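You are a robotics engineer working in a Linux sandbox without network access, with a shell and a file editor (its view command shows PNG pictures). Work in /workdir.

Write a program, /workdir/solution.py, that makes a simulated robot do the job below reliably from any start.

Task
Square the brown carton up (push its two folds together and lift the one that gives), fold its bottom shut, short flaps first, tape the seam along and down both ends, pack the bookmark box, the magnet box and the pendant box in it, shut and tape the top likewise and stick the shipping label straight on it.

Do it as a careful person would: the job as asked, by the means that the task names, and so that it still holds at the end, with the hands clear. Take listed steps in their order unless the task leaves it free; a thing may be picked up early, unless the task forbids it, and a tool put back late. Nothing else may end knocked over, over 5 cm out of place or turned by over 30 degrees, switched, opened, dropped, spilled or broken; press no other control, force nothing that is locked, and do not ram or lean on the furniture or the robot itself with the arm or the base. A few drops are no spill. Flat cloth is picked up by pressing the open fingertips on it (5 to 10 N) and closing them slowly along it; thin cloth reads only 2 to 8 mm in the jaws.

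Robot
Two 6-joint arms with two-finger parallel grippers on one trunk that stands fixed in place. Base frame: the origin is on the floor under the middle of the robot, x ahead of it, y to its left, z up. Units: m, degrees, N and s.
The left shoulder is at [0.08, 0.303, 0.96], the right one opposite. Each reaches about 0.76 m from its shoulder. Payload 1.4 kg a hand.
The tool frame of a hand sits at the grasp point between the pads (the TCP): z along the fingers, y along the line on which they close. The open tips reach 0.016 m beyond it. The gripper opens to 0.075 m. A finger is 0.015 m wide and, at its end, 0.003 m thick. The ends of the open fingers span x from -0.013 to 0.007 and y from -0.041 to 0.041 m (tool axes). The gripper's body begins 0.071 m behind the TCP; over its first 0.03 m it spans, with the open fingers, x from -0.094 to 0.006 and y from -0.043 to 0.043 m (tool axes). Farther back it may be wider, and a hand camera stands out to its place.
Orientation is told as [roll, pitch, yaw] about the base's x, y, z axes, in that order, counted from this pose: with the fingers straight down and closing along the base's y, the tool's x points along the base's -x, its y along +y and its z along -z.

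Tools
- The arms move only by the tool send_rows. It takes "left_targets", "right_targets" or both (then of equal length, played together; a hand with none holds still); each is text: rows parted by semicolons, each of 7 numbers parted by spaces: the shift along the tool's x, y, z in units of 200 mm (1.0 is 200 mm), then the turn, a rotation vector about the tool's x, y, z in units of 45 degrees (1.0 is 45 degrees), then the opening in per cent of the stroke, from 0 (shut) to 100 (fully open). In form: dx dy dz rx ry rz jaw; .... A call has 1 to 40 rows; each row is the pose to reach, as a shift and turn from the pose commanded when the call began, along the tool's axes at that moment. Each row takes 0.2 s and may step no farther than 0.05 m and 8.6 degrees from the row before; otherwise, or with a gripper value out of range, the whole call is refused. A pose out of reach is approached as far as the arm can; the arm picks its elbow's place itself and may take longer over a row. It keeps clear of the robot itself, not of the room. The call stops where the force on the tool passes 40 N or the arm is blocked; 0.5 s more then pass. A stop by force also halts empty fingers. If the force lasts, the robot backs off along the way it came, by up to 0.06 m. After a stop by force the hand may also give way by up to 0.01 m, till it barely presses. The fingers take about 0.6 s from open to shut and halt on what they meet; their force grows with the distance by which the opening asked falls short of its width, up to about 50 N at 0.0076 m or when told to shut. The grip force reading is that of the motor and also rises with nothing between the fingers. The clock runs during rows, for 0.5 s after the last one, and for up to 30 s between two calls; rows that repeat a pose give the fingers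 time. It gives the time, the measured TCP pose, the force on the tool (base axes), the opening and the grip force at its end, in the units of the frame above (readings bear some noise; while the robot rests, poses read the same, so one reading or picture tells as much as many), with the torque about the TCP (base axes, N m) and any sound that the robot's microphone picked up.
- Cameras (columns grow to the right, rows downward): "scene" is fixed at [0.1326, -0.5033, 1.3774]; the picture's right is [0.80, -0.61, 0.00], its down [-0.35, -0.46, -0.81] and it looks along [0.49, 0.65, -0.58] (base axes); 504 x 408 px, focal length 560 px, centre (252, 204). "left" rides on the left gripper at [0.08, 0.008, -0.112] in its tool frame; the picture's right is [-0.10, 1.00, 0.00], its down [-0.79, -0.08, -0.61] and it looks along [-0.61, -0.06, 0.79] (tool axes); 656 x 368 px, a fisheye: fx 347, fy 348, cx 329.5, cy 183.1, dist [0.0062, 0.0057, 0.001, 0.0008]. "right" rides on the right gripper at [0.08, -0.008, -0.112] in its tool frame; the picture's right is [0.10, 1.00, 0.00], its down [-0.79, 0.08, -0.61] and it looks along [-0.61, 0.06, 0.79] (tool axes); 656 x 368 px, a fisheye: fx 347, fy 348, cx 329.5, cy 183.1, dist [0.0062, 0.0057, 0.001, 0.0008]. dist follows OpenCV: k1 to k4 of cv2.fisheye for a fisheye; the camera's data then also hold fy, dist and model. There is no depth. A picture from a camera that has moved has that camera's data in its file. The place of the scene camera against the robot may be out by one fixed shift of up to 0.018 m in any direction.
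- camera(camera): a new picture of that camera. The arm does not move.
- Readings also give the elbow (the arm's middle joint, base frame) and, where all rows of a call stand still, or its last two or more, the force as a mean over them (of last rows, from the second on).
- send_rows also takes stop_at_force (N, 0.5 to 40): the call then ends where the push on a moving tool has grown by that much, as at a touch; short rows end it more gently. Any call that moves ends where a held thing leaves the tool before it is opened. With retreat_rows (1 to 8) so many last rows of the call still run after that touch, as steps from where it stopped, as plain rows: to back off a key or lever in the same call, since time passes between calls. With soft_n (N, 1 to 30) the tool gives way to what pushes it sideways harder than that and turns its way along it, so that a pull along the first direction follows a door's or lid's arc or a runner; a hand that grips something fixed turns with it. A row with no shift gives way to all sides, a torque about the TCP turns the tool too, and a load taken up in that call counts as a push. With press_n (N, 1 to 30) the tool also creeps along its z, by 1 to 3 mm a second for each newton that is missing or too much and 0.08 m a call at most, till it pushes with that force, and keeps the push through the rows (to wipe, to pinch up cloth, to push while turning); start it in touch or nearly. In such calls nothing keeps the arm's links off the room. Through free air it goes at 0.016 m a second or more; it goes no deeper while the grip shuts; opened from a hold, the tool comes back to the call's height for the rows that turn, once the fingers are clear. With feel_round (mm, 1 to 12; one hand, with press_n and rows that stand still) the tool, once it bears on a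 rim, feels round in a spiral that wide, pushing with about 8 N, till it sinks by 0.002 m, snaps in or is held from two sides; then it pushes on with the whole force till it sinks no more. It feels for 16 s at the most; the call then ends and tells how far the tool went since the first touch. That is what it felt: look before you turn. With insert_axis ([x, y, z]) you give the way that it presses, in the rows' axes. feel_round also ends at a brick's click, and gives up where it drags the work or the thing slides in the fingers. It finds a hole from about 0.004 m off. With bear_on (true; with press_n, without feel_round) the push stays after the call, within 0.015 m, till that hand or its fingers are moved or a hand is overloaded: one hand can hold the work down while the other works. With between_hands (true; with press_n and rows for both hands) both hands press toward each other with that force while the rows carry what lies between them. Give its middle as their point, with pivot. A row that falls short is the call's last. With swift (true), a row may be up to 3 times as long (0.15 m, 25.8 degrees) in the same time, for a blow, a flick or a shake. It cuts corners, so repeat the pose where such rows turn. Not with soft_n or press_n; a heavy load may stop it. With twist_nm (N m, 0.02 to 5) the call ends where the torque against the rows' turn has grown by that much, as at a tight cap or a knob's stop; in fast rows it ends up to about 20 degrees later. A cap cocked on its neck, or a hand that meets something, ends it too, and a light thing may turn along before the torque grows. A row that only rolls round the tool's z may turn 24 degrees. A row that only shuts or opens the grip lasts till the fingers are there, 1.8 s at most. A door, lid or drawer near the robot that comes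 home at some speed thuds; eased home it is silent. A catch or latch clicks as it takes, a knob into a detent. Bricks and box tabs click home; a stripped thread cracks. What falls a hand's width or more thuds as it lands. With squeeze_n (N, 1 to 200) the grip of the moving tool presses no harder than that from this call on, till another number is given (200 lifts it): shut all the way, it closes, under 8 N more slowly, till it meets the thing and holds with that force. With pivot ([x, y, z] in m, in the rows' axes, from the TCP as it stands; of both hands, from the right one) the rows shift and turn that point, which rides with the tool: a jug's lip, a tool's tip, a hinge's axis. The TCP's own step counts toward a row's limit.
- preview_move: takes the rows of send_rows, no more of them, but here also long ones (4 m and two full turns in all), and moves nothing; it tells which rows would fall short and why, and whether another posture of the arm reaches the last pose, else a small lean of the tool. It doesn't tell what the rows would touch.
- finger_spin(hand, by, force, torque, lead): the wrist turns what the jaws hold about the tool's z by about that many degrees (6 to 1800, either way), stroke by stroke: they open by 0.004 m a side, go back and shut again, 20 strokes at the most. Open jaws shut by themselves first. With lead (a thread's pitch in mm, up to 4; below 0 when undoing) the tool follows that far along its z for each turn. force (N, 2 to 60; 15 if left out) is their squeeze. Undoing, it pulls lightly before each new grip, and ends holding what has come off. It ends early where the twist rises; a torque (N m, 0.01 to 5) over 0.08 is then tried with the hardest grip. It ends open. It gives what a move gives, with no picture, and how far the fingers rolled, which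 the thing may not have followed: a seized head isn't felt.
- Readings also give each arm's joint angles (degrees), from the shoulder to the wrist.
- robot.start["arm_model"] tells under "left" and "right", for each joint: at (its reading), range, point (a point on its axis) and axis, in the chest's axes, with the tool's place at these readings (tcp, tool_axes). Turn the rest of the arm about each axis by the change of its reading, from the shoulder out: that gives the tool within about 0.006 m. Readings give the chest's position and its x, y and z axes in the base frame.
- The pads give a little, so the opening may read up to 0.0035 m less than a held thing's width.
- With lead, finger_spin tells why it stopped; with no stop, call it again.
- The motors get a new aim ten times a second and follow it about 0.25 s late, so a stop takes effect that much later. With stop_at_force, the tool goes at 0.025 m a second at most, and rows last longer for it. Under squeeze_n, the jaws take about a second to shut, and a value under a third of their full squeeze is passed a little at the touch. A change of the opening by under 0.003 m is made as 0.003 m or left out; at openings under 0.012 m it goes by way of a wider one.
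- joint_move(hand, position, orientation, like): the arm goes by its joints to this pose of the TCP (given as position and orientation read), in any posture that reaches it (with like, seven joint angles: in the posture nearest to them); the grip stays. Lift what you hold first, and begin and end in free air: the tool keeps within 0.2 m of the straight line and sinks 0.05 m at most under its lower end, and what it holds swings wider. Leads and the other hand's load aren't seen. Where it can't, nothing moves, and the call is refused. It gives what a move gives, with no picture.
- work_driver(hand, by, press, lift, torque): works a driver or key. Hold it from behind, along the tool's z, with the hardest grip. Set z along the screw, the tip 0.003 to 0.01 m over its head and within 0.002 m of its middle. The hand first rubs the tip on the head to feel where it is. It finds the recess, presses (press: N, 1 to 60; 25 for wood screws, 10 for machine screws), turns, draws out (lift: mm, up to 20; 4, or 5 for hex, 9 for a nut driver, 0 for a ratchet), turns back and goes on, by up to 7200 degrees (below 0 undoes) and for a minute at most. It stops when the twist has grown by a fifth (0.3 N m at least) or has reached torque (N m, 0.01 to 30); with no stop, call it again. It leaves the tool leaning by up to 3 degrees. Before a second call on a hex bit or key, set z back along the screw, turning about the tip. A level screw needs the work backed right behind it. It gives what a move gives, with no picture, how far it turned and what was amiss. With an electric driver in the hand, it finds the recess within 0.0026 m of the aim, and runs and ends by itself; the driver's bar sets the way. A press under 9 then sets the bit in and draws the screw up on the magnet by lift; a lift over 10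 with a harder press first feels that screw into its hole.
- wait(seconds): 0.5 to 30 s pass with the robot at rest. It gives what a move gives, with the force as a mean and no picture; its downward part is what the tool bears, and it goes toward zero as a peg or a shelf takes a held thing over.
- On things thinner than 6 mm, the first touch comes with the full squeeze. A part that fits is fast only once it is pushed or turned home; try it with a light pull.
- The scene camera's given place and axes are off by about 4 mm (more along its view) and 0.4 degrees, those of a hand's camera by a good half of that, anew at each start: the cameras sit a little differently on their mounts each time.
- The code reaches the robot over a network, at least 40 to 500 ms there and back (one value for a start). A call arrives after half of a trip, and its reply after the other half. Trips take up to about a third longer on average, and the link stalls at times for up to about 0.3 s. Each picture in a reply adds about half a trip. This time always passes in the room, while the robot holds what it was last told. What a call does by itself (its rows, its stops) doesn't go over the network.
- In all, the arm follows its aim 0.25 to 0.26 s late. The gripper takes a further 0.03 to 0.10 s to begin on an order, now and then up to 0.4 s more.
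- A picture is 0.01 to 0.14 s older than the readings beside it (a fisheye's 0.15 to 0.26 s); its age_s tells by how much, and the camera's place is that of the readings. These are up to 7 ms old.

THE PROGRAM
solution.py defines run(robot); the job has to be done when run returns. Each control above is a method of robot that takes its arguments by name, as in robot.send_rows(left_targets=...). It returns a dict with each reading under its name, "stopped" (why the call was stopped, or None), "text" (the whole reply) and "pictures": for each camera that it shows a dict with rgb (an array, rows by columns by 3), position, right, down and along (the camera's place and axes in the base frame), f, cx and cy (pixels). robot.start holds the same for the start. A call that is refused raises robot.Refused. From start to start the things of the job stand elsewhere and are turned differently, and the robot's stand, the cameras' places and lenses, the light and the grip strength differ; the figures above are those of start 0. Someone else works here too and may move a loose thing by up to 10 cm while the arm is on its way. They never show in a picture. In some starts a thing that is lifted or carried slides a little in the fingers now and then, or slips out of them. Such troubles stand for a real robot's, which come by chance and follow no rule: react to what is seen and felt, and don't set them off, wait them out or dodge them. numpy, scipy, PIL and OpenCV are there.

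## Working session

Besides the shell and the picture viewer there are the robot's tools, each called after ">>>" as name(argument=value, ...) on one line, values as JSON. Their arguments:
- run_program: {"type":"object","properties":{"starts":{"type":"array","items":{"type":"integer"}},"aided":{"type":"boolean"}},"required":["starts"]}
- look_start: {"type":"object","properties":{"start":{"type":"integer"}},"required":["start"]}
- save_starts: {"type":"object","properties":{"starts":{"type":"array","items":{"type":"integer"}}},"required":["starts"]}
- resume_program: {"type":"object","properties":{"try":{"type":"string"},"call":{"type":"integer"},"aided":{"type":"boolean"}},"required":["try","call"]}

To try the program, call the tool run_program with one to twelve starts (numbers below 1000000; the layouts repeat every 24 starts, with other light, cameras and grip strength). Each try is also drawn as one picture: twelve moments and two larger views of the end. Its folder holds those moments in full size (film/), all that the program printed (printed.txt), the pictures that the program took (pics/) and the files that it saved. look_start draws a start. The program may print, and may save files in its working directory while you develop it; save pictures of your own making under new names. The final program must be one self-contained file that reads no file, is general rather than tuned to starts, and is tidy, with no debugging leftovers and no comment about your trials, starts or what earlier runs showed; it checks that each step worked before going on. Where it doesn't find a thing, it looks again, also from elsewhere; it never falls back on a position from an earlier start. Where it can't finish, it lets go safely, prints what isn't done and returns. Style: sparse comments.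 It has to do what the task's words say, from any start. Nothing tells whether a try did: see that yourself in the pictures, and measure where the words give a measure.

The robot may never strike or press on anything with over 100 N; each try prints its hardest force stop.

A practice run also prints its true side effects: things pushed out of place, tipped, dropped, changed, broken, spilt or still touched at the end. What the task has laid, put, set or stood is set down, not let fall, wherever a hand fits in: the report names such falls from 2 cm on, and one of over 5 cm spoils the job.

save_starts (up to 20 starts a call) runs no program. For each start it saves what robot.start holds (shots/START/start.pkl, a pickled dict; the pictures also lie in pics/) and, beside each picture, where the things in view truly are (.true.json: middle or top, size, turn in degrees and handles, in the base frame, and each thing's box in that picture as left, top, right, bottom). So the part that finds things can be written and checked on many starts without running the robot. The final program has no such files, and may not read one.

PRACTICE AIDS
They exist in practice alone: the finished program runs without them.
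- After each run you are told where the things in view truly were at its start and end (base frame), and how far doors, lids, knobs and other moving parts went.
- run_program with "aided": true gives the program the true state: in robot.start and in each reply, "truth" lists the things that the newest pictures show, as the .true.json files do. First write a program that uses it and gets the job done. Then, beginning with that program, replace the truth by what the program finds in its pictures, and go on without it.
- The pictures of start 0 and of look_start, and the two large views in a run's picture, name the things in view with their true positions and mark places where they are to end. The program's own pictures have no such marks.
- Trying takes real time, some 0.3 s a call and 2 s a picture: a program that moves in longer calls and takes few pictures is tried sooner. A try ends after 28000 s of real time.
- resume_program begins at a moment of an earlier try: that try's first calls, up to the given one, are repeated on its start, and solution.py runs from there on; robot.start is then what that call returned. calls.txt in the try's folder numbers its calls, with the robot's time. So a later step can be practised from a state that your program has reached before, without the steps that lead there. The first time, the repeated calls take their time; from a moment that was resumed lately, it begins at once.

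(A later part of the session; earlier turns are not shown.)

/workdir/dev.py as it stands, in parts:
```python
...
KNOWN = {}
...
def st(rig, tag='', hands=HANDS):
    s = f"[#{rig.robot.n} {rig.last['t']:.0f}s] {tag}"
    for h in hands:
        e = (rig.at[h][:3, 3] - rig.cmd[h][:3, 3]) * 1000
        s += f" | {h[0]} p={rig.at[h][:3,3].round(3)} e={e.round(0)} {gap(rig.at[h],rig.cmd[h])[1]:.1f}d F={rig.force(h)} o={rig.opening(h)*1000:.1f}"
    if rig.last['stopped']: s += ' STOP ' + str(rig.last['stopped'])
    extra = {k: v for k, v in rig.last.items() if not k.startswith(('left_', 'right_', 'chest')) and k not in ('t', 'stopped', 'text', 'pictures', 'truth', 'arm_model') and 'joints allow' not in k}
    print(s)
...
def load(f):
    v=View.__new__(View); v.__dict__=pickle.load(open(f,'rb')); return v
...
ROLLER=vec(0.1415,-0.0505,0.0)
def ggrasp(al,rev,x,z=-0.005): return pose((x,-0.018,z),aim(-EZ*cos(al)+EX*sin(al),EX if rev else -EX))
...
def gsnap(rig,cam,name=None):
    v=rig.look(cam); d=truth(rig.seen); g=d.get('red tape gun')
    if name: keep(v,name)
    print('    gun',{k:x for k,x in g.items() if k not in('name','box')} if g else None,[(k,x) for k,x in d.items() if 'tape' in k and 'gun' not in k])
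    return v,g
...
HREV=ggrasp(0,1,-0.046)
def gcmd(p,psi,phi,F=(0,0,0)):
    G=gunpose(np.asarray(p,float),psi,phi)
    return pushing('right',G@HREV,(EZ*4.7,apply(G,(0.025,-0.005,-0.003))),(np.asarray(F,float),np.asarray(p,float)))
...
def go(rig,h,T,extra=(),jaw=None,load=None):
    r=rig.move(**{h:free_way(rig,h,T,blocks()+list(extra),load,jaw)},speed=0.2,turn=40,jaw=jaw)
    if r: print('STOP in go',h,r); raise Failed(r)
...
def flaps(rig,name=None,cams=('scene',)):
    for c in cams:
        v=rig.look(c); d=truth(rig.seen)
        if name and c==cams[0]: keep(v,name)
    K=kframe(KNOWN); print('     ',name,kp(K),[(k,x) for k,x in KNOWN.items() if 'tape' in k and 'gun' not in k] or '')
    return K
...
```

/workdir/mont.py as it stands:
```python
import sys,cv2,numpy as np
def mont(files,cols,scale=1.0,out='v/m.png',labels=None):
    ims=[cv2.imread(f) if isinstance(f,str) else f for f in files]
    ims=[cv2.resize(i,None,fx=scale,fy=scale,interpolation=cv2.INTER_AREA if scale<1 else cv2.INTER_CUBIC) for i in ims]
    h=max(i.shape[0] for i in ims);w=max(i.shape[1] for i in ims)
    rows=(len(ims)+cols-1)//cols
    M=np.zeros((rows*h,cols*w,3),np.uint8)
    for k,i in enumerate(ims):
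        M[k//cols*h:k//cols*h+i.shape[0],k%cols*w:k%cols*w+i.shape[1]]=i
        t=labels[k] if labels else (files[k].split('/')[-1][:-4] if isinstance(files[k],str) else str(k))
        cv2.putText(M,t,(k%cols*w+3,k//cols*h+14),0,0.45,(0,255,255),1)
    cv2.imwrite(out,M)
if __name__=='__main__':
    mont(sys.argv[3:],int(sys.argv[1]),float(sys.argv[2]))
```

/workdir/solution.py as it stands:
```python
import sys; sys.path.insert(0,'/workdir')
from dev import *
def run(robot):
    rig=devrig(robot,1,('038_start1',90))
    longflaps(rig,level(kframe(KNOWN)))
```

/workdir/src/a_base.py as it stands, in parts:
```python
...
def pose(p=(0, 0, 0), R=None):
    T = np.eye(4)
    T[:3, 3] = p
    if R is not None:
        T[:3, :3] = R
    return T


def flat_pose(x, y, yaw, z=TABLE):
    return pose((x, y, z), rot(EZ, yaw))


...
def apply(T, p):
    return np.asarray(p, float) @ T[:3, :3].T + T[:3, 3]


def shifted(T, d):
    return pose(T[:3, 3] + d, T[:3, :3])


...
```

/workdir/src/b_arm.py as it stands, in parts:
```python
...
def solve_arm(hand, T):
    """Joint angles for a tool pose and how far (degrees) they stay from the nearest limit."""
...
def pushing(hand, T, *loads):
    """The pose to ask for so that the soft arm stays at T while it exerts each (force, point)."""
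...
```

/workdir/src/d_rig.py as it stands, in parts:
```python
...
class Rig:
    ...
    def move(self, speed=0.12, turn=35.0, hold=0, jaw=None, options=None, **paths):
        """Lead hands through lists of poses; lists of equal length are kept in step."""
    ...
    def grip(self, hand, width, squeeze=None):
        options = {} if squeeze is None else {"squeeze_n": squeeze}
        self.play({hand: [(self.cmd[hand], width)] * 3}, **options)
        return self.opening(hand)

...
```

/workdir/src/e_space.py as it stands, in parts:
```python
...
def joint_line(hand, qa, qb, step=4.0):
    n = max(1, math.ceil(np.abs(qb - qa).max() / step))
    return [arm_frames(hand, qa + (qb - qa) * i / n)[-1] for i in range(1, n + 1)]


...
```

```bash
cd /workdir && cat src/a_base.py src/b_arm.py src/c_cam.py src/d_rig.py src/e_space.py
```

```text
import math

import cv2
import numpy as np
from scipy.optimize import least_squares
from scipy.spatial.transform import Rotation

TABLE = 0.74
EX, EY, EZ = np.eye(3)
DOWN = np.diag([-1.0, 1.0, -1.0])
STROKE = 0.075
HANDS = ("left", "right")


class Failed(Exception):
    pass


# ---------------------------------------------------------------- geometry

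def vec(*a):
    return np.array(a, float)


def unit(v):
    v = np.asarray(v, float)
    return v / np.linalg.norm(v)


def norm(v):
    return float(np.linalg.norm(v))


def wrap(deg, period=360.0):
    return (deg + period / 2) % period - period / 2


def sin(deg):
    return math.sin(math.radians(deg))


def cos(deg):
    return math.cos(math.radians(deg))


def heading(v):
    return math.degrees(math.atan2(v[1], v[0]))


def expm(w):
    return cv2.Rodrigues(np.asarray(w, float))[0]


def logm(R):
    return Rotation.from_matrix(R).as_rotvec()


def rot(axis, deg):
    return expm(unit(axis) * math.radians(deg))


def pose(p=(0, 0, 0), R=None):
    T = np.eye(4)
    T[:3, 3] = p
    if R is not None:
        T[:3, :3] = R
    return T


def flat_pose(x, y, yaw, z=TABLE):
    return pose((x, y, z), rot(EZ, yaw))


def inv(T):
    return pose(-T[:3, :3].T @ T[:3, 3], T[:3, :3].T)


def apply(T, p):
    return np.asarray(p, float) @ T[:3, :3].T + T[:3, 3]


def shifted(T, d):
    return pose(T[:3, 3] + d, T[:3, :3])


def turned(T, point, axis, deg):
    R = rot(axis, deg)
    return pose(point + R @ (T[:3, 3] - point), R @ T[:3, :3])


def blend(A, B, s):
    w = logm(A[:3, :3].T @ B[:3, :3])
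    return pose(A[:3, 3] + s * (B[:3, 3] - A[:3, 3]), A[:3, :3] @ expm(s * w))


def gap(A, B):
    c = (np.trace(A[:3, :3].T @ B[:3, :3]) - 1) / 2
    return norm(A[:3, 3] - B[:3, 3]), math.degrees(math.acos(min(1.0, max(-1.0, c))))


def aim(z, x):
    """Tool axes with the fingers along z and the camera's side toward x."""
    z = unit(z)
    x = unit(np.asarray(x, float) - np.dot(x, z) * z)
    return np.column_stack([x, np.cross(z, x), z])


def from_rpy(rpy):
    return Rotation.from_euler("xyz", rpy, degrees=True).as_matrix() @ DOWN


def to_rpy(R):
    return Rotation.from_matrix(R @ DOWN).as_euler("xyz", degrees=True)
# ---------------------------------------------------------------- arm kinematics

MIRROR = {"left": -1.0, "right": 1.0}
LOW = vec(-148, -88, 2, -88, 2, -118)
HIGH = vec(173, 118, 175, 88, 178, 118)
SHOULDER_Z = 0.96
UPPER, FORE, WRIST = 0.264, math.hypot(0.245, 0.06), 0.074
FORE_BEND = math.atan2(0.245, 0.06)
WRIST_TO_TCP = vec(0.044, 0, 0.1663)
STIFFNESS = vec(300, 300, 300, 13.6, 13.6, 12)


def solve_arm(hand, T):
    """Joint angles for a tool pose and how far (degrees) they stay from the nearest limit."""
    s = MIRROR[hand]
    R = T[:3, :3]
    w = T[:3, 3] - R @ WRIST_TO_TCP - (0.06, -0.3 * s, SHOULDER_Z)
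    a1 = math.atan2(w[1], w[0])
    c, n = math.cos(a1), math.sin(a1)
    M = np.array([[c, n, 0], [-n, c, 0], [0, 0, 1]]) @ R @ DOWN
    pitch = math.atan2(M[0, 2], M[2, 2])
    a5 = math.asin(max(-1.0, min(1.0, M[1, 2])))
    a6 = -math.atan2(M[1, 0], M[1, 1])
    r = math.hypot(w[0], w[1]) - 0.02 + WRIST * math.sin(pitch)
    z = w[2] + WRIST * math.cos(pitch)
    d = math.hypot(r, z)
    over = max(0.0, d - (UPPER + FORE - 1e-4))
    d = max(d - over, 0.03)
    inner = math.acos((UPPER ** 2 + d * d - FORE ** 2) / (2 * UPPER * d))
    bend = math.acos((d * d - UPPER ** 2 - FORE ** 2) / (2 * UPPER * FORE))
    a2 = math.atan2(r, z) - inner
    a3 = bend - FORE_BEND
    q = np.degrees([s * a1, a2, a3, pitch - a2 - a3, s * a5, s * a6]) + (0, 0, 90, 90, 90, 0)
    q[3] = wrap(q[3])
    room = min((q - LOW).min(), (HIGH - q).min(), math.degrees(bend) - 15 - over * 500)
    return q, float(room)


def arm_frames(hand, q):
    """Shoulder, elbow, fourth joint and wrist points, and the tool pose."""
    s = MIRROR[hand]
    R = rot(EZ, s * q[0])
    shoulder = vec(0.06, -0.3 * s, SHOULDER_Z) + R @ (0.02, 0, 0)
    R = R @ rot(EY, q[1])
    elbow = shoulder + R @ (0, 0, UPPER)
    R = R @ rot(EY, q[2] - 90)
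    fourth = elbow + R @ (0.245, 0, 0.06)
    R = R @ rot(EY, q[3] - 90)
    wrist = fourth - R @ (0, 0, WRIST)
    R = R @ rot(EX, -s * (q[4] - 90)) @ rot(EZ, -s * q[5]) @ DOWN
    return shoulder, elbow, fourth, wrist, pose(wrist + R @ WRIST_TO_TCP, R)


def room(hand, *poses):
    return min(solve_arm(hand, T)[1] for T in poses)


def jacobian(hand, q):
    """Columns: TCP shift (m) and turn (rad) for one radian of each joint."""
    T = arm_frames(hand, q)[-1]
    J = np.zeros((6, 6))
    for i in range(6):
        U = arm_frames(hand, q + 0.01 * np.eye(6)[i])[-1]
        J[:, i] = np.r_[U[:3, 3] - T[:3, 3], logm(U[:3, :3] @ T[:3, :3].T)] / math.radians(0.01)
    return J


def pushing(hand, T, *loads):
    """The pose to ask for so that the soft arm stays at T while it exerts each (force, point)."""
    wrench = np.zeros(6)
    for load in loads:
        force, point = load if isinstance(load, tuple) else (load, T[:3, 3])
        wrench += np.r_[force, np.cross(point - T[:3, 3], force)]
    q = solve_arm(hand, T)[0]
    give = np.degrees(jacobian(hand, q).T @ wrench / STIFFNESS)
    return arm_frames(hand, q + give)[-1] @ inv(arm_frames(hand, q)[-1]) @ T
# ---------------------------------------------------------------- cameras

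class View:
    """One picture with its lens and its camera's pose (x right, y down, z along)."""

    def __init__(self, data):
        self.rgb = np.ascontiguousarray(data["rgb"], dtype=np.uint8)
        U, _, V = np.linalg.svd(np.column_stack([data["right"], data["down"], data["along"]]))
        self.T = pose(data["position"], U @ V)
        self.f = vec(data["f"], data.get("fy", data["f"]))
        self.c = vec(data["cx"], data["cy"])
        self.fisheye = data.get("model") == "fisheye"
        self.dist = np.asarray(data.get("dist", np.zeros(4)), float)
        self.size = self.rgb.shape[1], self.rgb.shape[0]

    def bend(self, t):
        k, t2 = self.dist, t * t
        return t * (1 + t2 * (k[0] + t2 * (k[1] + t2 * (k[2] + t2 * k[3]))))

    def project(self, P, T=None):
        T = self.T if T is None else T
        Q = (np.asarray(P, float) - T[:3, 3]) @ T[:3, :3]
        if self.fisheye:
            r = np.maximum(np.hypot(Q[..., 0], Q[..., 1]), 1e-9)
            scale = self.bend(np.minimum(np.arctan2(r, Q[..., 2]), 1.6)) / r
        else:
            scale = 1 / np.maximum(Q[..., 2], 1e-3)
        return Q[..., :2] * scale[..., None] * self.f + self.c

    def rays(self, uv):
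        m = (np.asarray(uv, float) - self.c) / self.f
        r = np.maximum(np.hypot(m[..., 0], m[..., 1]), 1e-9)
        t = r if self.fisheye else np.arctan(r)
        if self.fisheye:
            for _ in range(4):
                t = t + r - self.bend(t)
        d = np.concatenate([m * (np.sin(t) / r)[..., None], np.cos(t)[..., None]], -1)
        return d @ self.T[:3, :3].T

    def on_level(self, uv, z):
        d = self.rays(uv)
        k = (z - self.T[2, 3]) / np.minimum(d[..., 2], -1e-3)
        return self.T[:3, 3] + d * k[..., None]

    def inside(self, uv, margin=2):
        return ((uv >= margin) & (uv <= np.subtract(self.size, 1 + margin))).all(-1)
# ---------------------------------------------------------------- motion

class Rig:
    """Both arms, moved by absolute poses."""

    def __init__(self, robot):
        self.robot = robot
        self.cmd, self.at, self.read, self.jaw = {}, {}, {}, {}
        self.offset = {h: np.zeros(6) for h in HANDS}
        self.mount = {c: np.eye(4) for c in HANDS + ("scene",)}
        self.take(robot.start)
        for h in HANDS:
            self.cmd[h] = self.at[h].copy()
            self.jaw[h] = self.opening(h)

    def corrected(self, hand, T, sign=1.0):
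        """The true pose for a read one, or (sign -1) the pose to ask for."""
        q = solve_arm(hand, T)[0]
        return arm_frames(hand, q + sign * self.offset[hand])[-1] @ inv(arm_frames(hand, q)[-1]) @ T

    def set_offsets(self, hand, offset):
        asked = self.corrected(hand, self.cmd[hand], -1)
        self.offset[hand] = np.array(offset, float)
        self.cmd[hand] = self.corrected(hand, asked)
        self.take(self.last)

    def take(self, reply):
        if "left_position" in reply:
            self.last = reply
            for h in HANDS:
                self.read[h] = pose(reply[h + "_position"], from_rpy(reply[h + "_orientation"]))
                self.at[h] = self.corrected(h, self.read[h])
        return reply

    def opening(self, hand):
        return float(self.last[hand + "_opening"])

    def force(self, hand):
        return np.array(self.last[hand + "_force"], float)

    def joints(self, hand):
        return np.delete(np.array(self.last[hand + "_joint angles"], float), 2)

    def look(self, camera):
        self.seen = self.robot.camera(camera=camera)
        view = View(self.seen["pictures"][camera])
        view.name, view.given = camera, view.T.copy()
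        if camera in HANDS:
            view.read, view.tool, view.jaw = self.read[camera], self.at[camera], self.opening(camera)
            view.T = view.tool @ inv(view.read) @ view.T
        view.T = view.T @ self.mount[camera]
        return view

    def wait(self, seconds):
        self.take(self.robot.wait(seconds=seconds))

    def play(self, tracks, **options):
        """Send per-hand lists of (pose, opening), one entry a row."""
        n = max(len(t) for t in tracks.values())
        tracks = {h: list(t) + [t[-1]] * (n - len(t)) for h, t in tracks.items()}
        size = math.ceil(n / math.ceil(n / 40))
        for first in range(0, n, size):
            args = {}
            for h, track in tracks.items():
                rows, back = [], inv(self.corrected(h, self.cmd[h], -1))
                for T, jaw in track[first:first + size]:
                    D = back @ self.corrected(h, T, -1)
                    if room(h, self.corrected(h, T, -1)) < 0: print("OUT OF REACH", h, solve_arm(h, T))
                    row = [*D[:3, 3] / 0.2, *np.degrees(logm(D[:3, :3])) / 45, np.clip(jaw / STROKE * 100, 0, 100)]
                    rows.append(" ".join(f"{v:.5f}" for v in row))
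                args[h + "_targets"] = "; ".join(rows)
            reply = self.take(self.robot.send_rows(**args, **options))
            for h, track in tracks.items():
                self.cmd[h], self.jaw[h] = track[first:first + size][-1]
            if reply["stopped"]:
                for h in HANDS:
                    self.cmd[h] = self.at[h].copy()
                return reply["stopped"]
        return None

    def move(self, speed=0.12, turn=35.0, hold=0, jaw=None, options=None, **paths):
        """Lead hands through lists of poses; lists of equal length are kept in step."""
        paths = {h: [self.cmd[h]] + (p if isinstance(p, list) else [p]) for h, p in paths.items()}
        legs = max(len(p) for p in paths.values())
        paths = {h: p + [p[-1]] * (legs - len(p)) for h, p in paths.items()}
        cost = [0.0]
        for i in range(1, legs):
            gaps = np.array([gap(p[i - 1], p[i]) for p in paths.values()])
            cost.append(cost[-1] + max(1e-6, (gaps / (min(speed * 0.2, 0.045), min(turn * 0.2, 8.0))).max()))
        n = max(1, math.ceil(cost[-1]))
        marks = np.interp(np.arange(1, n + 1) * cost[-1] / n, cost, np.arange(legs))
        tracks = {}
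        for h, p in paths.items():
            want = jaw.get(h, self.jaw[h]) if isinstance(jaw, dict) else self.jaw[h] if jaw is None else jaw
            tracks[h] = []
            for m in marks:
                i = min(int(m), legs - 2)
                tracks[h].append((blend(p[i], p[i + 1], m - i), want))
            tracks[h] += [tracks[h][-1]] * hold
        return self.play(tracks, **(options or {}))

    def grip(self, hand, width, squeeze=None):
        options = {} if squeeze is None else {"squeeze_n": squeeze}
        self.play({hand: [(self.cmd[hand], width)] * 3}, **options)
        return self.opening(hand)

    def jump(self, hand, T):
        ask = self.corrected(hand, T, -1)
        q = np.insert(solve_arm(hand, ask)[0], 2, 0.0)
        reply = self.take(self.robot.joint_move(hand=hand, position=ask[:3, 3].tolist(),
                                                orientation=to_rpy(ask[:3, :3]).tolist(), like=q.tolist()))
        self.cmd[hand] = self.at[hand].copy() if reply["stopped"] else T.copy()
        return reply["stopped"]
# ---------------------------------------------------------------- clearance

class Block:
    """An obstacle: a box with its pose and half sizes."""

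    def __init__(self, T, half):
        self.T, self.half = T, np.asarray(half, float)

    def distance(self, points):
        d = np.abs((points - self.T[:3, 3]) @ self.T[:3, :3]) - self.half
        return np.linalg.norm(np.maximum(d, 0), axis=-1) + np.minimum(d.max(-1), 0)


def chain(a, b, n):
    return np.linspace(np.asarray(a, float), np.asarray(b, float), n)


def hand_balls(jaw):
    """Balls (x, y, z, radius) in tool axes that cover the hand behind its fingertips."""
    parts = [chain((-0.044, 0, -0.1, 0.03), (-0.044, 0, -0.17, 0.036), 4),
             chain((0, 0, -0.135, 0.008), (0.08, 0, -0.112, 0.018), 4)]
    for s in (-1, 1):
        inner, outer = s * (jaw / 2 + 0.003), s * (jaw / 2 + 0.017)
        parts += [chain((0.004, inner, -0.005, 0.005), (0.003, outer, -0.058, 0.006), 4),
                  chain((-0.028, inner, -0.005, 0.004), (-0.048, inner, -0.027, 0.004), 2),
                  chain((-0.074, inner, -0.039, 0.004), (-0.102, inner, -0.05, 0.004), 2),
                  chain((-0.025, outer, -0.058, 0.006), (-0.1, outer, -0.058, 0.006), 4),
                  chain((-0.002, s * 0.037, -0.077, 0.009), (-0.088, s * 0.037, -0.077, 0.009), 5)]
    return np.vstack(parts)


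def placed(T, balls):
    return np.column_stack([apply(T, balls[:, :3]), balls[:, 3]])


def arm_balls(hand, T, jaw):
    _, elbow, fourth, wrist, _ = arm_frames(hand, solve_arm(hand, T)[0])
    return np.vstack([placed(T, hand_balls(jaw)), chain((*wrist, 0.04), (*fourth, 0.048), 3),
                      chain((*fourth, 0.04), (*elbow, 0.055), 6)])


def clearance(balls, blocks):
    gaps = [balls[:, 2] - TABLE] + [b.distance(balls[:, :3]) for b in blocks]
    return float((np.min(gaps, 0) - balls[:, 3]).min())


def apart(a, b):
    d = np.linalg.norm(a[:, None, :3] - b[None, :, :3], axis=-1)
    return float((d - a[:, None, 3] - b[None, :, 3]).min())


def other(hand):
    return HANDS[hand == "left"]


def joint_line(hand, qa, qb, step=4.0):
    n = max(1, math.ceil(np.abs(qb - qa).max() / step))
    return [arm_frames(hand, qa + (qb - qa) * i / n)[-1] for i in range(1, n + 1)]


def free_way(rig, hand, goal, blocks, load=None, jaw=None, margin=0.02):
    """Poses from the hand's place to the goal that keep clear of the blocks and the other arm."""
    jaw = rig.jaw[hand] if jaw is None else jaw
    partner = arm_balls(other(hand), rig.cmd[other(hand)], rig.jaw[other(hand)])

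    def gap_at(T):
        balls = np.vstack([arm_balls(hand, T, jaw), placed(T, tip_balls(jaw) if load is None else load)])
        return min(clearance(balls, blocks), apart(balls, partner) - 0.01)

    start = rig.cmd[hand]
    ends = [(T[:3, 3], gap_at(T) - 0.002) for T in (start, goal)]

    def slack(way, floor):
        worst = 1.0
        for T in way:
            need = min([margin] + [g + 0.3 * norm(T[:3, 3] - p) for p, g in ends])
            worst = min(worst, gap_at(T) - need, room(hand, T) * 0.01 + 0.002)
            if worst < floor:
                break
        return worst

    qa, qb = solve_arm(hand, start)[0], solve_arm(hand, goal)[0]
    lifts = [vec(0, -a, b, 0, 0, 0) for a, b in ((10, 0), (20, 0), (25, 15), (35, 0), (45, 20))]
    plans = [[]] + [via for d in lifts for via in ([(qa + qb) / 2 + d], [qa + d], [qb + d], [qa + d, qb + d])]
    dice = np.random.default_rng(0)
    for _ in range(150):
        plans.append([q + lifts[dice.integers(4)] + dice.normal(0, 18, 6) for q in (qa, qb)])
    best = (-1.0, None)
    for via in plans:
        stops = [qa] + [np.clip(q, LOW + 4, HIGH - 4) for q in via] + [qb]
        way = [T for a, b in zip(stops, stops[1:]) for T in joint_line(hand, a, b)]
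        score = slack(way, best[0])
        if score > best[0]:
            best = (score, way)
        if score >= 0:
            break
    if best[0] < -0.6 * margin:
        raise Failed(f"no free way for the {hand} hand")
    return best[1][:-1] + [goal]


def tip_balls(jaw):
    return np.array([(-0.003, s * (jaw / 2 + 0.002), 0.008, 0.008) for s in (-1, 1)])
```

```bash
cd /workdir
ls runs/040_start1 runs/040_start1/film | head -60; tail -5 runs/040_start1/log.txt | cut -c1-260; tail -12 runs/040_start1/texts.txt | cut -c1-600; cat shots/1/pics/000_scene.true.json | python3 -c "
import json,sys
d=json.load(sys.stdin)
print(d.keys())
for t in d['things']: print(t)
"
```

```text
runs/040_start1:
a0.pkl
a0.png
a1.pkl
a1.png
a10.pkl
a10.png
a13.pkl
a13.png
a4.pkl
a4.png
a7.pkl
a7.png
calls.txt
film
film.png
log.txt
pics
printed.txt
solution.py
states.pkl
texts.txt

runs/040_start1/film:
00_108s.png
01_154s.png
02_176s.png
03_185s.png
04_189s.png
05_192s.png
06_194s.png
07_198s.png
08_201s.png
09_205s.png
10_209s.png
11_211s.png
[#112] goal 54 F 6.7 [(56.0, -5), (54.0, -7)] [7.  0.  4.9] [-4.5 -2.5  3.6]      None c=[ 0.396 -0.088  0.866] yaw=-69 uz=0.00 vz=-1.00 kb=50 fb=54 lb=88 lW=89 rb=87 
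[#114] goal 64 F 5.8 [(66.0, -6), (64.0, -8)] [5.7 0.8 4.9] [-3.6 -1.4  5.3]      a10 c=[ 0.396 -0.088  0.866] yaw=-69 uz=0.00 vz=-1.00 kb=61 fb=63 lb=88 lW=89 rb=88 
[#116] goal 74 F 4.8 [(75.0, -7), (75.0, -8)] [3.6 0.9 5.5] [-2.7 -1.6  5.1]      None c=[ 0.396 -0.087  0.866] yaw=-68 uz=0.00 vz=-1.00 kb=72 fb=73 lb=89 lW=89 rb=89 
[#118] goal 84 F 3.8 [(84.0, -8), (87.0, -8)] [2.8 2.4 5. ] [-4.4 -2.1  3.6]      None c=[ 0.396 -0.087  0.866] yaw=-68 uz=0.00 vz=-1.00 kb=81 fb=84 lb=89 lW=89 rb=89 
[#120] goal 92 F 2.5 [(91.0, -3), (93.0, -6)] [ 0.2 -0.5  3.9] [-1.8 -1.5  4.7]      a13 c=[ 0.398 -0.087  0.866] yaw=-69 uz=0.00 vz=-1.00 kb=88 fb=90 lb=90 lW=89 rb=90 
right_position: [0.3645, -0.0849, 0.9329]
right_orientation: [-29.5, -0.9, 109.1]
right_force: [-1.8, -1.5, 4.7]
right_torque: [0.01, 0.04, 0.03]
right_opening: 0.0
right_gripper_force: 41.1
right_joint angles: [46.9, 4.2, 0.0, 117.8, 31.1, 102.5, -65.1]
right_elbow: [0.087, -0.271, 1.2228]
left joints allow a turn about the tool's z of: [90.0, -150.0]
right joints allow a turn about the tool's z of: [190.0, -50.0]
chest position: [0.0001, -0.0001, 0.96]
chest axes: [[1.0, 0.0, 0.0001], [0.0, 1.0, 0.0], [-0.0001, 0.0, 1.0]]
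dict_keys(['time_s', 'things'])
{'name': 'brown carton', 'centre': [0.359, -0.075, 0.742], 'size': [0.22, 0.101, 0.004], 'yaw': -83.0, 'tilt': 0, 'foot_top_z': [0.74, 0.743]}
{'name': 'bookmark box', 'centre': [0.398, 0.344, 0.751], 'size': [0.15, 0.045, 0.022], 'yaw': 74.0, 'tilt': 0, 'foot_top_z': [0.74, 0.762], 'box': [181, 98, 198, 133]}
{'name': 'brown carton inside', 'top': [0.315, -0.081, 0.818], 'size': [0.208, 0.138], 'yaw': -83.0}
{'name': 'magnet box', 'centre': [0.403, 0.149, 0.755], 'size': [0.1, 0.052, 0.03], 'yaw': -177.0, 'tilt': 0, 'foot_top_z': [0.74, 0.77], 'box': [192, 139, 237, 166]}
{'name': 'pendant box', 'centre': [0.579, -0.071, 0.757], 'size': [0.054, 0.054, 0.034], 'yaw': 59.0, 'tilt': 0, 'foot_top_z': [0.74, 0.774], 'box': [306, 169, 332, 197]}
{'name': 'shipping label', 'centre': [0.54, 0.128, 0.815], 'size': [0.076, 0.114, 0.0], 'yaw': -110.0, 'tilt': 0, 'foot_top_z': [0.814, 0.816], 'box': [244, 114, 292, 131]}
{'name': 'brown carton left bottom flap', 'centre': [0.27, -0.051, 0.748], 'handles': [[0.244, -0.079, 0.749]], 'moves': 'turns', 'axis': [0.13, -0.99, 0.03], 'pivot': [0.308, -0.046, 0.748], 'now': 0.0, 'shut_open': [90.0, 0.0], 'box': [159, 193, 220, 247]}
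{'name': 'brown carton left wall', 'centre': [0.354, -0.04, 0.748], 'moves': 'turns', 'axis': [-0.99, -0.13, 0.0], 'pivot': [0.364, -0.115, 0.749], 'now': 2.0, 'shut_open': [90.0, 0.0], 'box': [190, 179, 259, 232]}
{'name': 'brown carton front bottom flap', 'centre': [0.271, -0.087, 0.742], 'handles': [[0.237, -0.055, 0.742]], 'moves': 'turns', 'axis': [-0.13, 0.99, 0.0], 'pivot': [0.309, -0.082, 0.742], 'now': 0.0, 'shut_open': [90.0, 0.0], 'box': [158, 206, 218, 274]}
{'name': 'brown carton back wall', 'centre': [0.378, -0.224, 0.751], 'moves': 'turns', 'axis': [-0.99, -0.13, 0.0], 'pivot': [0.392, -0.333, 0.749], 'now': 178.0, 'shut_open': [90.0, 0.0], 'box': [218, 215, 325, 314]}
{'name': 'brown carton back bottom flap', 'centre': [0.29, -0.235, 0.751], 'handles': [[0.265, -0.275, 0.751]], 'moves': 'turns', 'axis': [0.13, -0.99, 0.0], 'pivot': [0.328, -0.23, 0.751], 'now': 0.0, 'shut_open': [90.0, 0.0], 'box': [186, 234, 277, 332]}
{'name': 'brown carton left top flap', 'centre': [0.439, -0.03, 0.748], 'handles': [[0.468, -0.026, 0.748]], 'moves': 'turns', 'axis': [-0.13, 0.99, -0.03], 'pivot': [0.401, -0.034, 0.748], 'now': 0.0, 'shut_open': [90.0, 0.0], 'box': [227, 170, 288, 215]}
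{'name': 'brown carton front top flap', 'centre': [0.447, -0.064, 0.742], 'handles': [[0.477, -0.06, 0.742]], 'moves': 'turns', 'axis': [0.13, -0.99, 0.0], 'pivot': [0.409, -0.069, 0.742], 'now': 0.0, 'shut_open': [90.0, 0.0], 'box': [255, 170, 288, 216]}
{'name': 'brown carton right bottom flap', 'centre': [0.298, -0.27, 0.744], 'handles': [[0.266, -0.25, 0.744]], 'moves': 'turns', 'axis': [-0.13, 0.99, -0.03], 'pivot': [0.336, -0.265, 0.744], 'now': -0.0, 'shut_open': [90.0, 0.0], 'box': [241, 313, 277, 333]}
{'name': 'brown carton right wall', 'centre': [0.383, -0.259, 0.744], 'moves': 'turns', 'axis': [-0.99, -0.13, 0.0], 'pivot': [0.373, -0.184, 0.743], 'now': 2.0, 'shut_open': [90.0, 0.0], 'box': [279, 290, 323, 314]}
{'name': 'brown carton back top flap', 'centre': [0.466, -0.212, 0.751], 'handles': [[0.496, -0.209, 0.751]], 'moves': 'turns', 'axis': [-0.13, 0.99, 0.0], 'pivot': [0.428, -0.217, 0.751], 'now': 0.0, 'shut_open': [90.0, 0.0], 'box': [262, 204, 355, 287]}
```

```bash
cd /workdir && ls runs/040_start1/*.png runs/040_start1/*.jpg 2>/dev/null; ls v pics
```

```text
runs/040_start1/a0.png
runs/040_start1/a1.png
runs/040_start1/a10.png
runs/040_start1/a13.png
runs/040_start1/a4.png
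runs/040_start1/a7.png
runs/040_start1/film.png
pics:

v:
a.png
b.png
c.png
m.png
```

View /workdir/runs/040_start1/film.png

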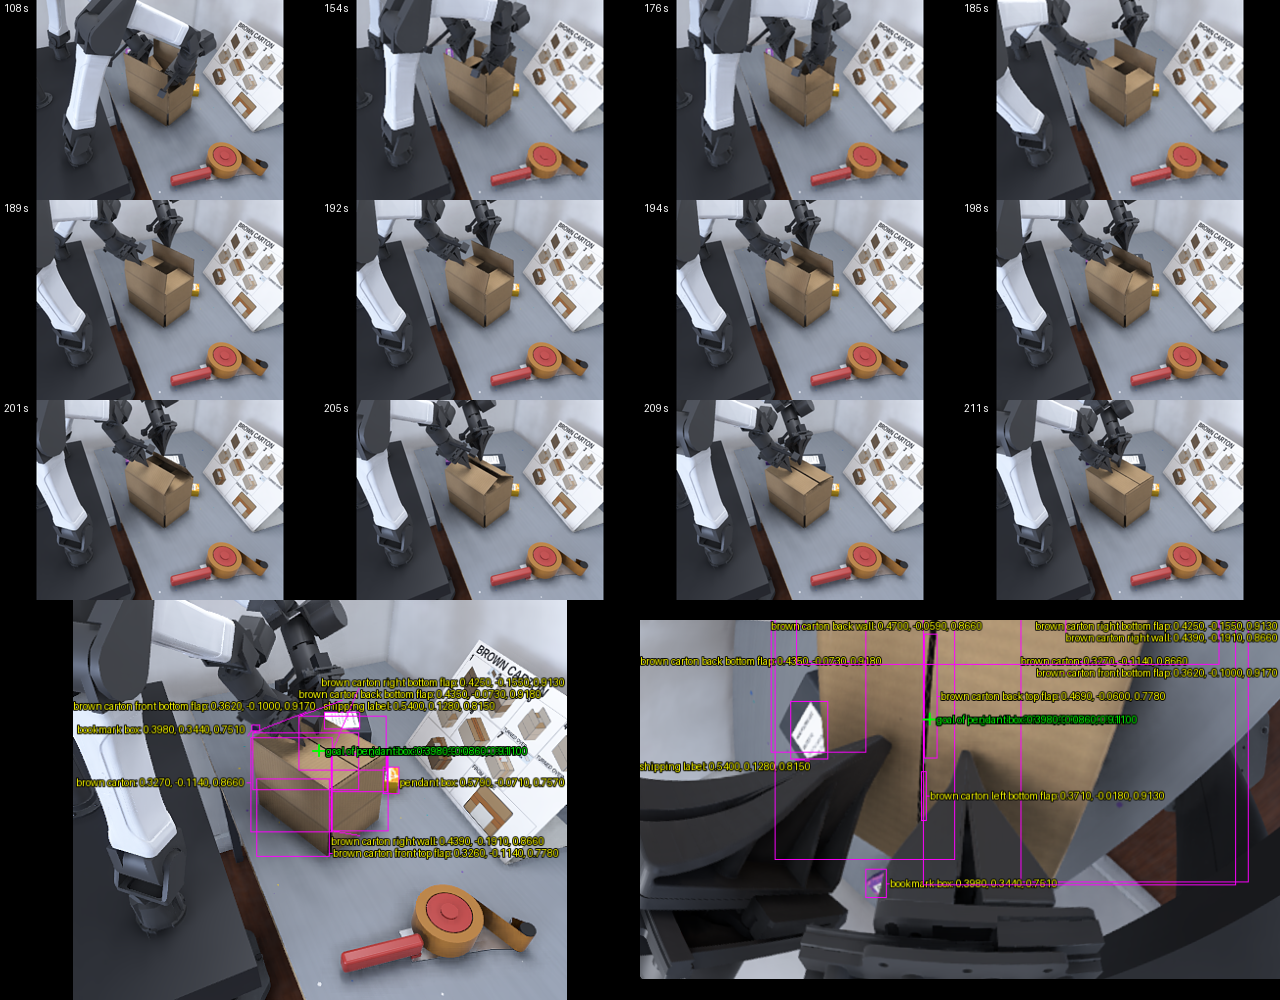

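```bash
cd /workdir && cat runs/013_start11/solution.py; echo ------; cat runs/012_start11/solution.py; echo -----; cat runs/015_start11/solution.py; cat sh.sh; grep -rl leaflet runs/*/solution.py; ls runs/00[1-9]*/ | head -80
```

```text
import sys; sys.path.insert(0,'/workdir')
from dev import *
def run(robot):
    rig=devrig(robot,11,resume=('012_start11',16))
    up=lambda T,d:shifted(T,EZ*d)
    g=KNOWN['red tape gun']; G2=flat_pose(*g['centre'][:2],g['yaw'],0.769)
    H=ggrasp(0,1,-0.046)
    rig.move(right=[up(G2@H,0.06),up(G2@H,0.002)],speed=0.08,hold=2,jaw={'right':0.04}); st(rig,'at',['right']); gsnap(rig,'right','a0')
    rig.grip('right',0); st(rig,'grip',['right']); gsnap(rig,'right','a1')
    rig.move(right=up(G2@H,0.06),speed=0.06,hold=2); st(rig,'lift',['right']); gsnap(rig,'left','a2');gsnap(rig,'right','a3')
    rig.wait(3); gsnap(rig,'left')
    # hold the flat carton with the left hand
    C=cframe(KNOWN)
    psi=105
    t=vec(cos(psi),sin(psi),0); p0=vec(0.45,-0.27,0.752+0.012)
    T=gunpose(p0+EZ*0.06,psi,5)@H
    print([solve_arm('right',blend(up(G2@H,0.2),T,s))[1] for s in np.linspace(0,1,8)],solve_arm('right',T))
    Lh=pose((0.46,0.0,0.85),aim(-EZ*cos(35)-EY*sin(35),EY*-1))
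    Lh=viewpose('left',vec(0.56,0.0,0.90),(0.45,-0.25,0.78),zmin=0.8)
    print(Lh,solve_arm('left',Lh))
    rig.jump('left',Lh)
    rig.move(right=[up(G2@H,0.17),T],hold=2); st(rig,'vertical',['right']); gsnap(rig,'left','a4');gsnap(rig,'right','a5');gsnap(rig,'scene','a6')
    for dz in (0.02,0.01,0,-0.01):
        rig.move(right=gunpose(p0+EZ*dz,psi,5)@H,speed=0.04,hold=2); st(rig,f'dz {dz}',['right'])
    gsnap(rig,'left','a7')
------
import sys; sys.path.insert(0,'/workdir')
from dev import *
def run(robot):
    rig=devrig(robot,11); KNOWN.update(start_truth(11))
    g=KNOWN['red tape gun']; G=flat_pose(*g['centre'][:2],g['yaw'],0.769)
    H=ggrasp(25,0,-0.058)
    up=lambda T,d:shifted(T,EZ*d)
    L=viewpose('left',vec(0.42,-0.10,0.96),(0.46,-0.5,0.78))
    rig.jump('right',up(G@H,0.08)); 
    rig.jump('left',L)
    rig.move(right=up(G@H,0.004),jaw={'right':0.045},speed=0.08,hold=2); st(rig,'at',['right']); gsnap(rig,'left','a0')
    rig.grip('right',0); st(rig,'grip',['right']); gsnap(rig,'left','a1')
    rig.move(right=up(G@H,0.04),speed=0.06,hold=2); st(rig,'lift',['right']); gsnap(rig,'left','a2')
    G2=flat_pose(0.44,-0.50,58,0.769)
    rig.move(right=up(G2@H,0.04),hold=1);st(rig,'turned',['right']); gsnap(rig,'left','a3')
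    rig.move(right=up(G2@H,0.003),speed=0.04,hold=2);st(rig,'down',['right'])
    rig.grip('right',0.045); rig.move(right=up(G2@H,0.1)); v,g=gsnap(rig,'left','a4')
    if g: G2=flat_pose(*g['centre'][:2],g['yaw'],0.769)
    H=ggrasp(0,1,-0.034)
    print(solve_arm('right',G2@H),solve_arm('right',up(G2@H,0.1)))
    rig.jump('right',up(G2@H,0.1)); gsnap(rig,'right','a5')
    rig.move(right=up(G2@H,0.004),speed=0.08,hold=2); st(rig,'at',['right']); gsnap(rig,'right','a6')
    rig.grip('right',0); st(rig,'grip',['right']); gsnap(rig,'right','a7')
    rig.move(right=up(G2@H,0.06),speed=0.06,hold=2); st(rig,'lift',['right']); gsnap(rig,'left','a8');gsnap(rig,'right','a9')
    rig.wait(5); gsnap(rig,'left')
-----
import sys; sys.path.insert(0,'/workdir')
from dev import *
def run(robot):
    rig=devrig(robot,11,resume=('013_start11',30))
    psi=100
    t=vec(cos(psi),sin(psi),0)
    rig.move(left=shifted(rig.cmd['left'],(-0.0,0.15,0.0)))
    Lh=viewpose('left',vec(0.47,0.12,0.90),(0.47,-0.22,0.75),zmin=0.84,spread=0.02)
    rig.jump('left',Lh)
    for i,(x,phi,F,d) in enumerate(((0.47,5,20,1),(0.50,30,16,1),(0.53,-25,16,1),(0.47,5,16,-1),(0.5,44,16,1))):
        p0=vec(x,-0.22,0.751+0.012)
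        a,b=p0-t*0.05*d,p0+t*0.05*d
        rig.move(right=gcmd(a+EZ*0.02,psi,phi))
        rig.move(right=gcmd(a,psi,phi,-EZ*F),speed=0.04,hold=4); gst(rig,f'press {phi} {F}')
        rig.move(right=gcmd(b,psi,phi,-EZ*F),speed=0.04,hold=2); gst(rig,f'end'); csnap(rig,'left',f'a{2*i}')
        rig.move(right=gcmd(b+EZ*0.03,psi,phi),speed=0.04,hold=2); gst(rig,f'up'); csnap(rig,'scene',f'a{2*i+1}')
#!/bin/bash
cd /workdir; R=$(ls -d runs/* | tail -1); cut -c1-${W:-230} $R/log.txt; rm -f v/m.png; ls $R/a[0-9]*.png >/dev/null 2>&1 && python3 mont.py ${1:-3} ${2:-0.66} $(ls $R/a[0-9]*.png | sort -V); true
runs/003_start1/:
calls.txt
film
film.png
pics
printed.txt
solution.py

runs/004_start1/:
calib.pkl
calls.txt
film
film.png
pics
printed.txt
solution.py

runs/004_start11/:
calib.pkl
calls.txt
film
film.png
pics
printed.txt
solution.py

runs/005_start1/:
calls.txt
closed.pkl
closed.png
film
film.png
g3.pkl
g3.png
g5.pkl
g5.png
half.pkl
half.png
hand1.pkl
hand1.png
hand2.pkl
hand2.png
hand3.pkl
hand3.png
leaf.pkl
leaf.png
log.txt
pics
printed.txt
solution.py

runs/006_start1/:
calls.txt
film
film.png
l0.pkl
l0.png
l1.pkl
l1.png
log.txt
pics
printed.txt
r0.pkl
r0.png
r1.pkl
r1.png
solution.py

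runs/007_start1/:
S.pkl
calls.txt
film
film.png
l_0_0_0.pkl
l_0_0_0.png
l_0_0_24.pkl
l_0_0_24.png
l_0_30_0.pkl
l_0_30_0.png
l_15_15_0.pkl
```

```bash
cd /workdir && python3 -c "
import cv2
a=cv2.imread('runs/005_start1/leaf.png'); b=cv2.imread('runs/005_start1/g3.png')
import numpy as np
cv2.imwrite('v/a.png',np.vstack([cv2.resize(x,None,fx=1.9,fy=1.9,interpolation=cv2.INTER_CUBIC) for x in (a,b)]))"
```

```text
(no output)
```

View /workdir/v/a.png

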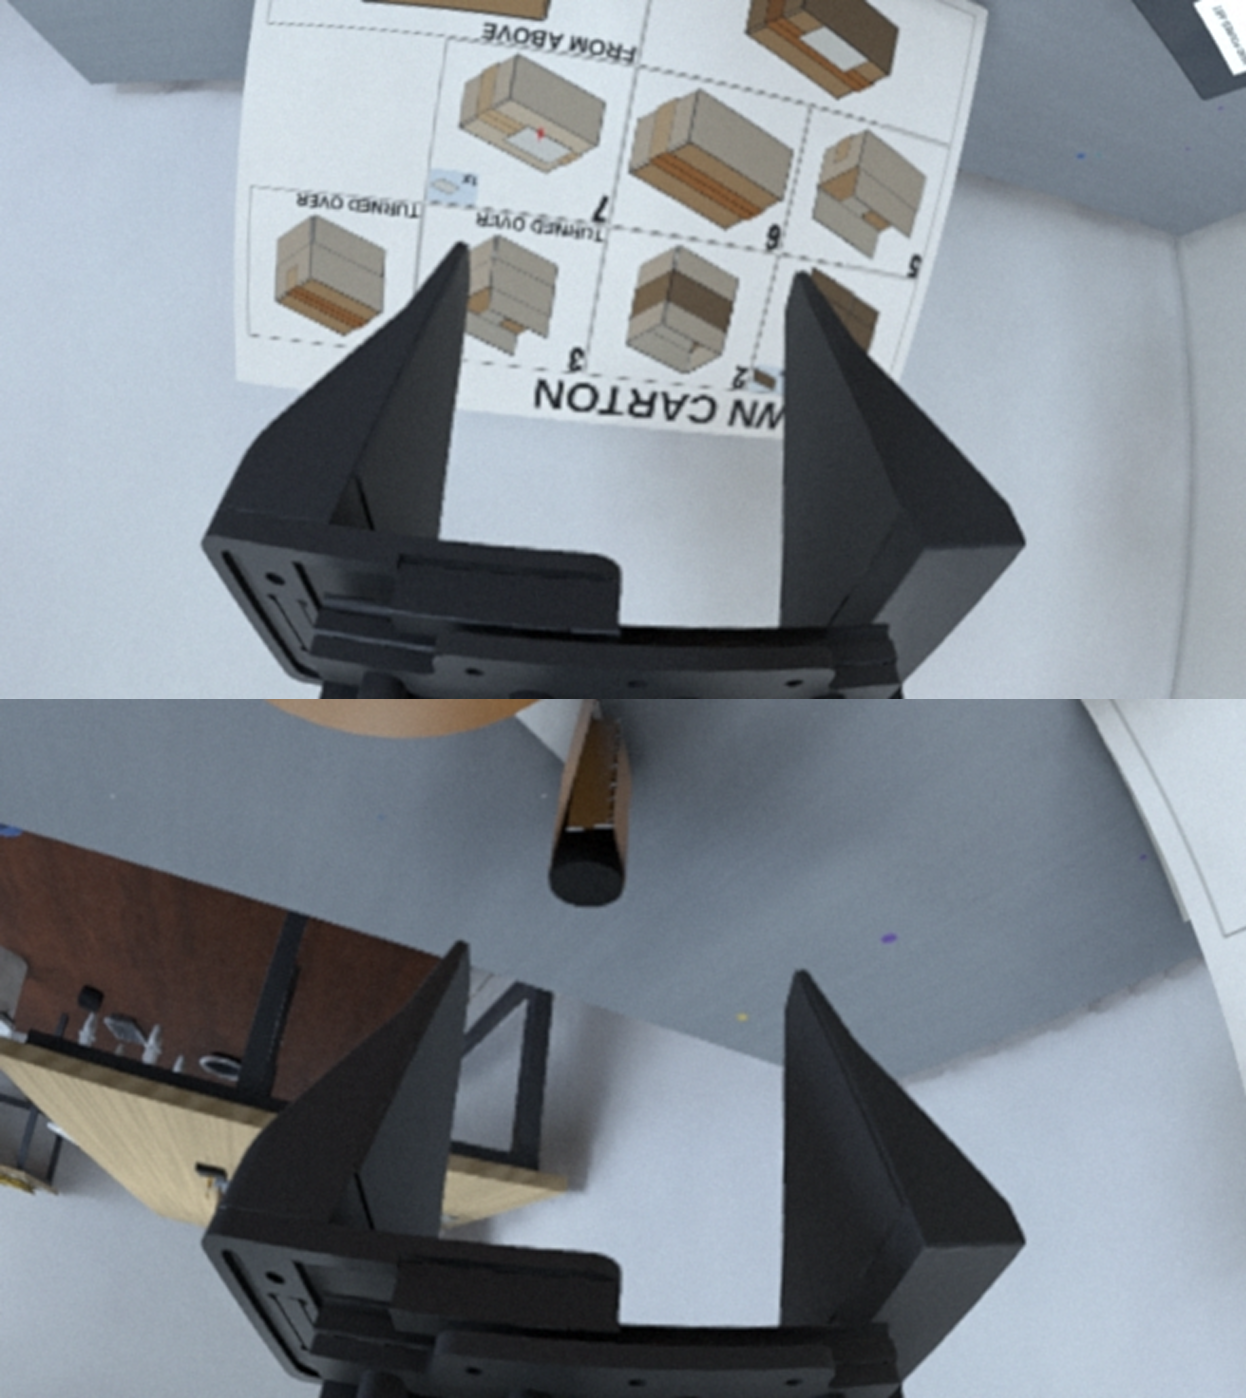

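```bash
cd /workdir && cat >> dev.py <<'E'
def lhold(C,a,z,F=0,lean=45,Fu=0):
    u=C[:3,0]; R=aim(-EZ*cos(lean)+u*sin(lean),-u); q=apply(C,(a,0,z))
    return pushing('left',pose(q-R@vec(0.007,0,0.016),R),(-EZ*F+u*Fu,q))
def turn_gun(rig,G2,B=()):
    up=lambda T,d:shifted(T,EZ*d)
    g=KNOWN['red tape gun']; G=flat_pose(*g['centre'][:2],g['yaw'],0.769); H=ggrasp(25,0,-0.058)
    go(rig,'right',up(G@H,0.08),B,jaw={'right':0.045}['right'])
    rig.move(right=up(G@H,0.004),speed=0.08,hold=2); rig.grip('right',0); st(rig,'grip',['right'])
    rig.move(right=[up(G@H,0.04),up(G2@H,0.04),up(G2@H,0.003)],speed=0.08,hold=2)
    rig.grip('right',0.045); rig.move(right=up(G2@H,0.1)); v,g=gsnap(rig,'scene')
    return flat_pose(*g['centre'][:2],g['yaw'],0.769) if g else G2
def take_gun(rig,G2,B=()):
    up=lambda T,d:shifted(T,EZ*d)
    go(rig,'right',up(G2@HREV,0.08),B,jaw=0.04)
    rig.move(right=up(G2@HREV,0.002),speed=0.08,hold=2); rig.grip('right',0); st(rig,'grip',['right'])
    rig.move(right=up(G2@HREV,0.08),speed=0.08,hold=1); gsnap(rig,'scene')
E
cat > t6.py <<'E'
from dev import *
C=flat_pose(0.398,-0.087,-69)
for lean in (30,45,55):
  for a in (-0.09,-0.06,0,0.05):
    print(lean,a,solve_arm('left',lhold(C,a,0.181,lean=lean)))
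G2=flat_pose(0.44,-0.50,57,0.769)
psi=111
A=shifted(G2@HREV,EZ*0.08)
for a,z,phi in ((0.16,0.125,0),(0.1255,0.125,0),(0.1255,0.19,0),(0,0.193,10),(-0.11,0.193,40),(-0.125,0.13,60),(-0.125,0.13,70)):
    print(a,z,phi,solve_arm('right',gcmd(apply(C,(a,0,z)),psi,phi)))
T=gcmd(apply(C,(0.17,0,0.13)),psi,0)
print(solve_arm('right',A))
for U in joint_line('right',solve_arm('right',A)[0],solve_arm('right',T)[0],10):
    G=U@inv(HREV); print(apply(G,ROLLER).round(3),U[:3,3].round(3))
E
python3 t6.py
```

```text
30 -0.09 (array([ 41.8881,  18.8195,  93.995 ,  39.9864,  76.8286, -23.9122]), 48.01360099985203)
30 -0.06 (array([ 43.7759,  24.694 ,  85.872 ,  41.856 ,  77.6971, -22.1937]), 46.14401234128411)
30 0 (array([ 46.8946,  38.0874,  65.2553,  48.5146,  79.1548, -19.3794]), 36.49447630296282)
30 0.05 (array([ 48.9817,  54.792 ,  35.8586,  60.8709,  80.1447, -17.5116]), 7.097798199186151)
45 -0.09 (array([ 38.4439,   8.72  , 113.2701,  17.2771,  68.9317, -22.6581]), 61.72987682014882)
45 -0.06 (array([ 40.7808,  14.0649, 106.8975,  17.6528,  70.4668, -20.7794]), 68.10245360441698)
45 0 (array([ 44.5829,  25.2397,  91.841 ,  20.5996,  73.0042, -17.7973]), 63.08021374717386)
45 0.05 (array([ 47.083 ,  35.5853,  76.0322,  25.5296,  74.6962, -15.881 ]), 47.27142091852825)
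55 -0.09 (array([ 36.0002,   4.3879, 124.8398,   0.6309,  63.5037, -20.4295]), 50.160241754843895)
55 -0.06 (array([ 38.6738,   9.6107, 119.0836,   0.355 ,  65.5683, -18.5478]), 55.9164427233534)
55 0 (array([ 42.9828,  20.1965, 105.6759,   2.0522,  68.942 , -15.6404]), 66.94198429934384)
55 0.05 (array([ 45.7847,  29.4581,  92.2396,   5.606 ,  71.1616, -13.8212]), 63.47877481211759)
0.16 0.125 0 (array([ -5.4625, -12.9725, 144.6775, -46.9501,  63.5375,  -0.2916]), 30.32249006831637)
0.1255 0.125 0 (array([  1.8048, -16.4495, 147.127 , -46.0541,  70.8048,  -0.2916]), 27.872982026823934)
0.1255 0.19 0 (array([  1.8048, -22.2052, 135.1233, -28.3173,  70.8048,  -0.2916]), 39.876680843613116)
0 0.193 10 (array([ 41.4359, -21.9255, 133.7958, -26.9064, 110.4359, -10.7353]), 41.20418409014667)
-0.11 0.193 40 (array([ 74.5016,  12.0572, 111.1189, -35.9047, 143.5016, -41.8823]), 34.49835520769449)
-0.125 0.13 60 (array([ 80.21  ,  36.6375, 104.9687, -53.5496, 149.21  , -62.3808]), 28.79001514511026)
-0.125 0.13 70 (array([ 81.5958,  44.595 , 100.0191, -56.3444, 150.5958, -72.5248]), 27.404231976952985)
(array([-39.4999,  44.3742,  74.1796,  61.4462,  90.    ,  83.5001]), 26.553799535196617)
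[ 0.555 -0.369  0.87 ] [ 0.455 -0.531  0.858]
[ 0.543 -0.332  0.884] [ 0.477 -0.511  0.875]
[ 0.525 -0.301  0.892] [ 0.495 -0.488  0.894]
[ 0.506 -0.275  0.893] [ 0.509 -0.464  0.914]
[ 0.487 -0.257  0.89 ] [ 0.519 -0.439  0.935]
[ 0.471 -0.245  0.883] [ 0.525 -0.412  0.958]
[ 0.461 -0.24   0.875] [ 0.526 -0.384  0.981]
[ 0.457 -0.24   0.87 ] [ 0.522 -0.357  1.006]
[ 0.46  -0.243  0.869] [ 0.513 -0.329  1.031]
[ 0.468 -0.247  0.876] [ 0.499 -0.301  1.056]
[ 0.479 -0.249  0.892] [ 0.478 -0.275  1.08 ]
```

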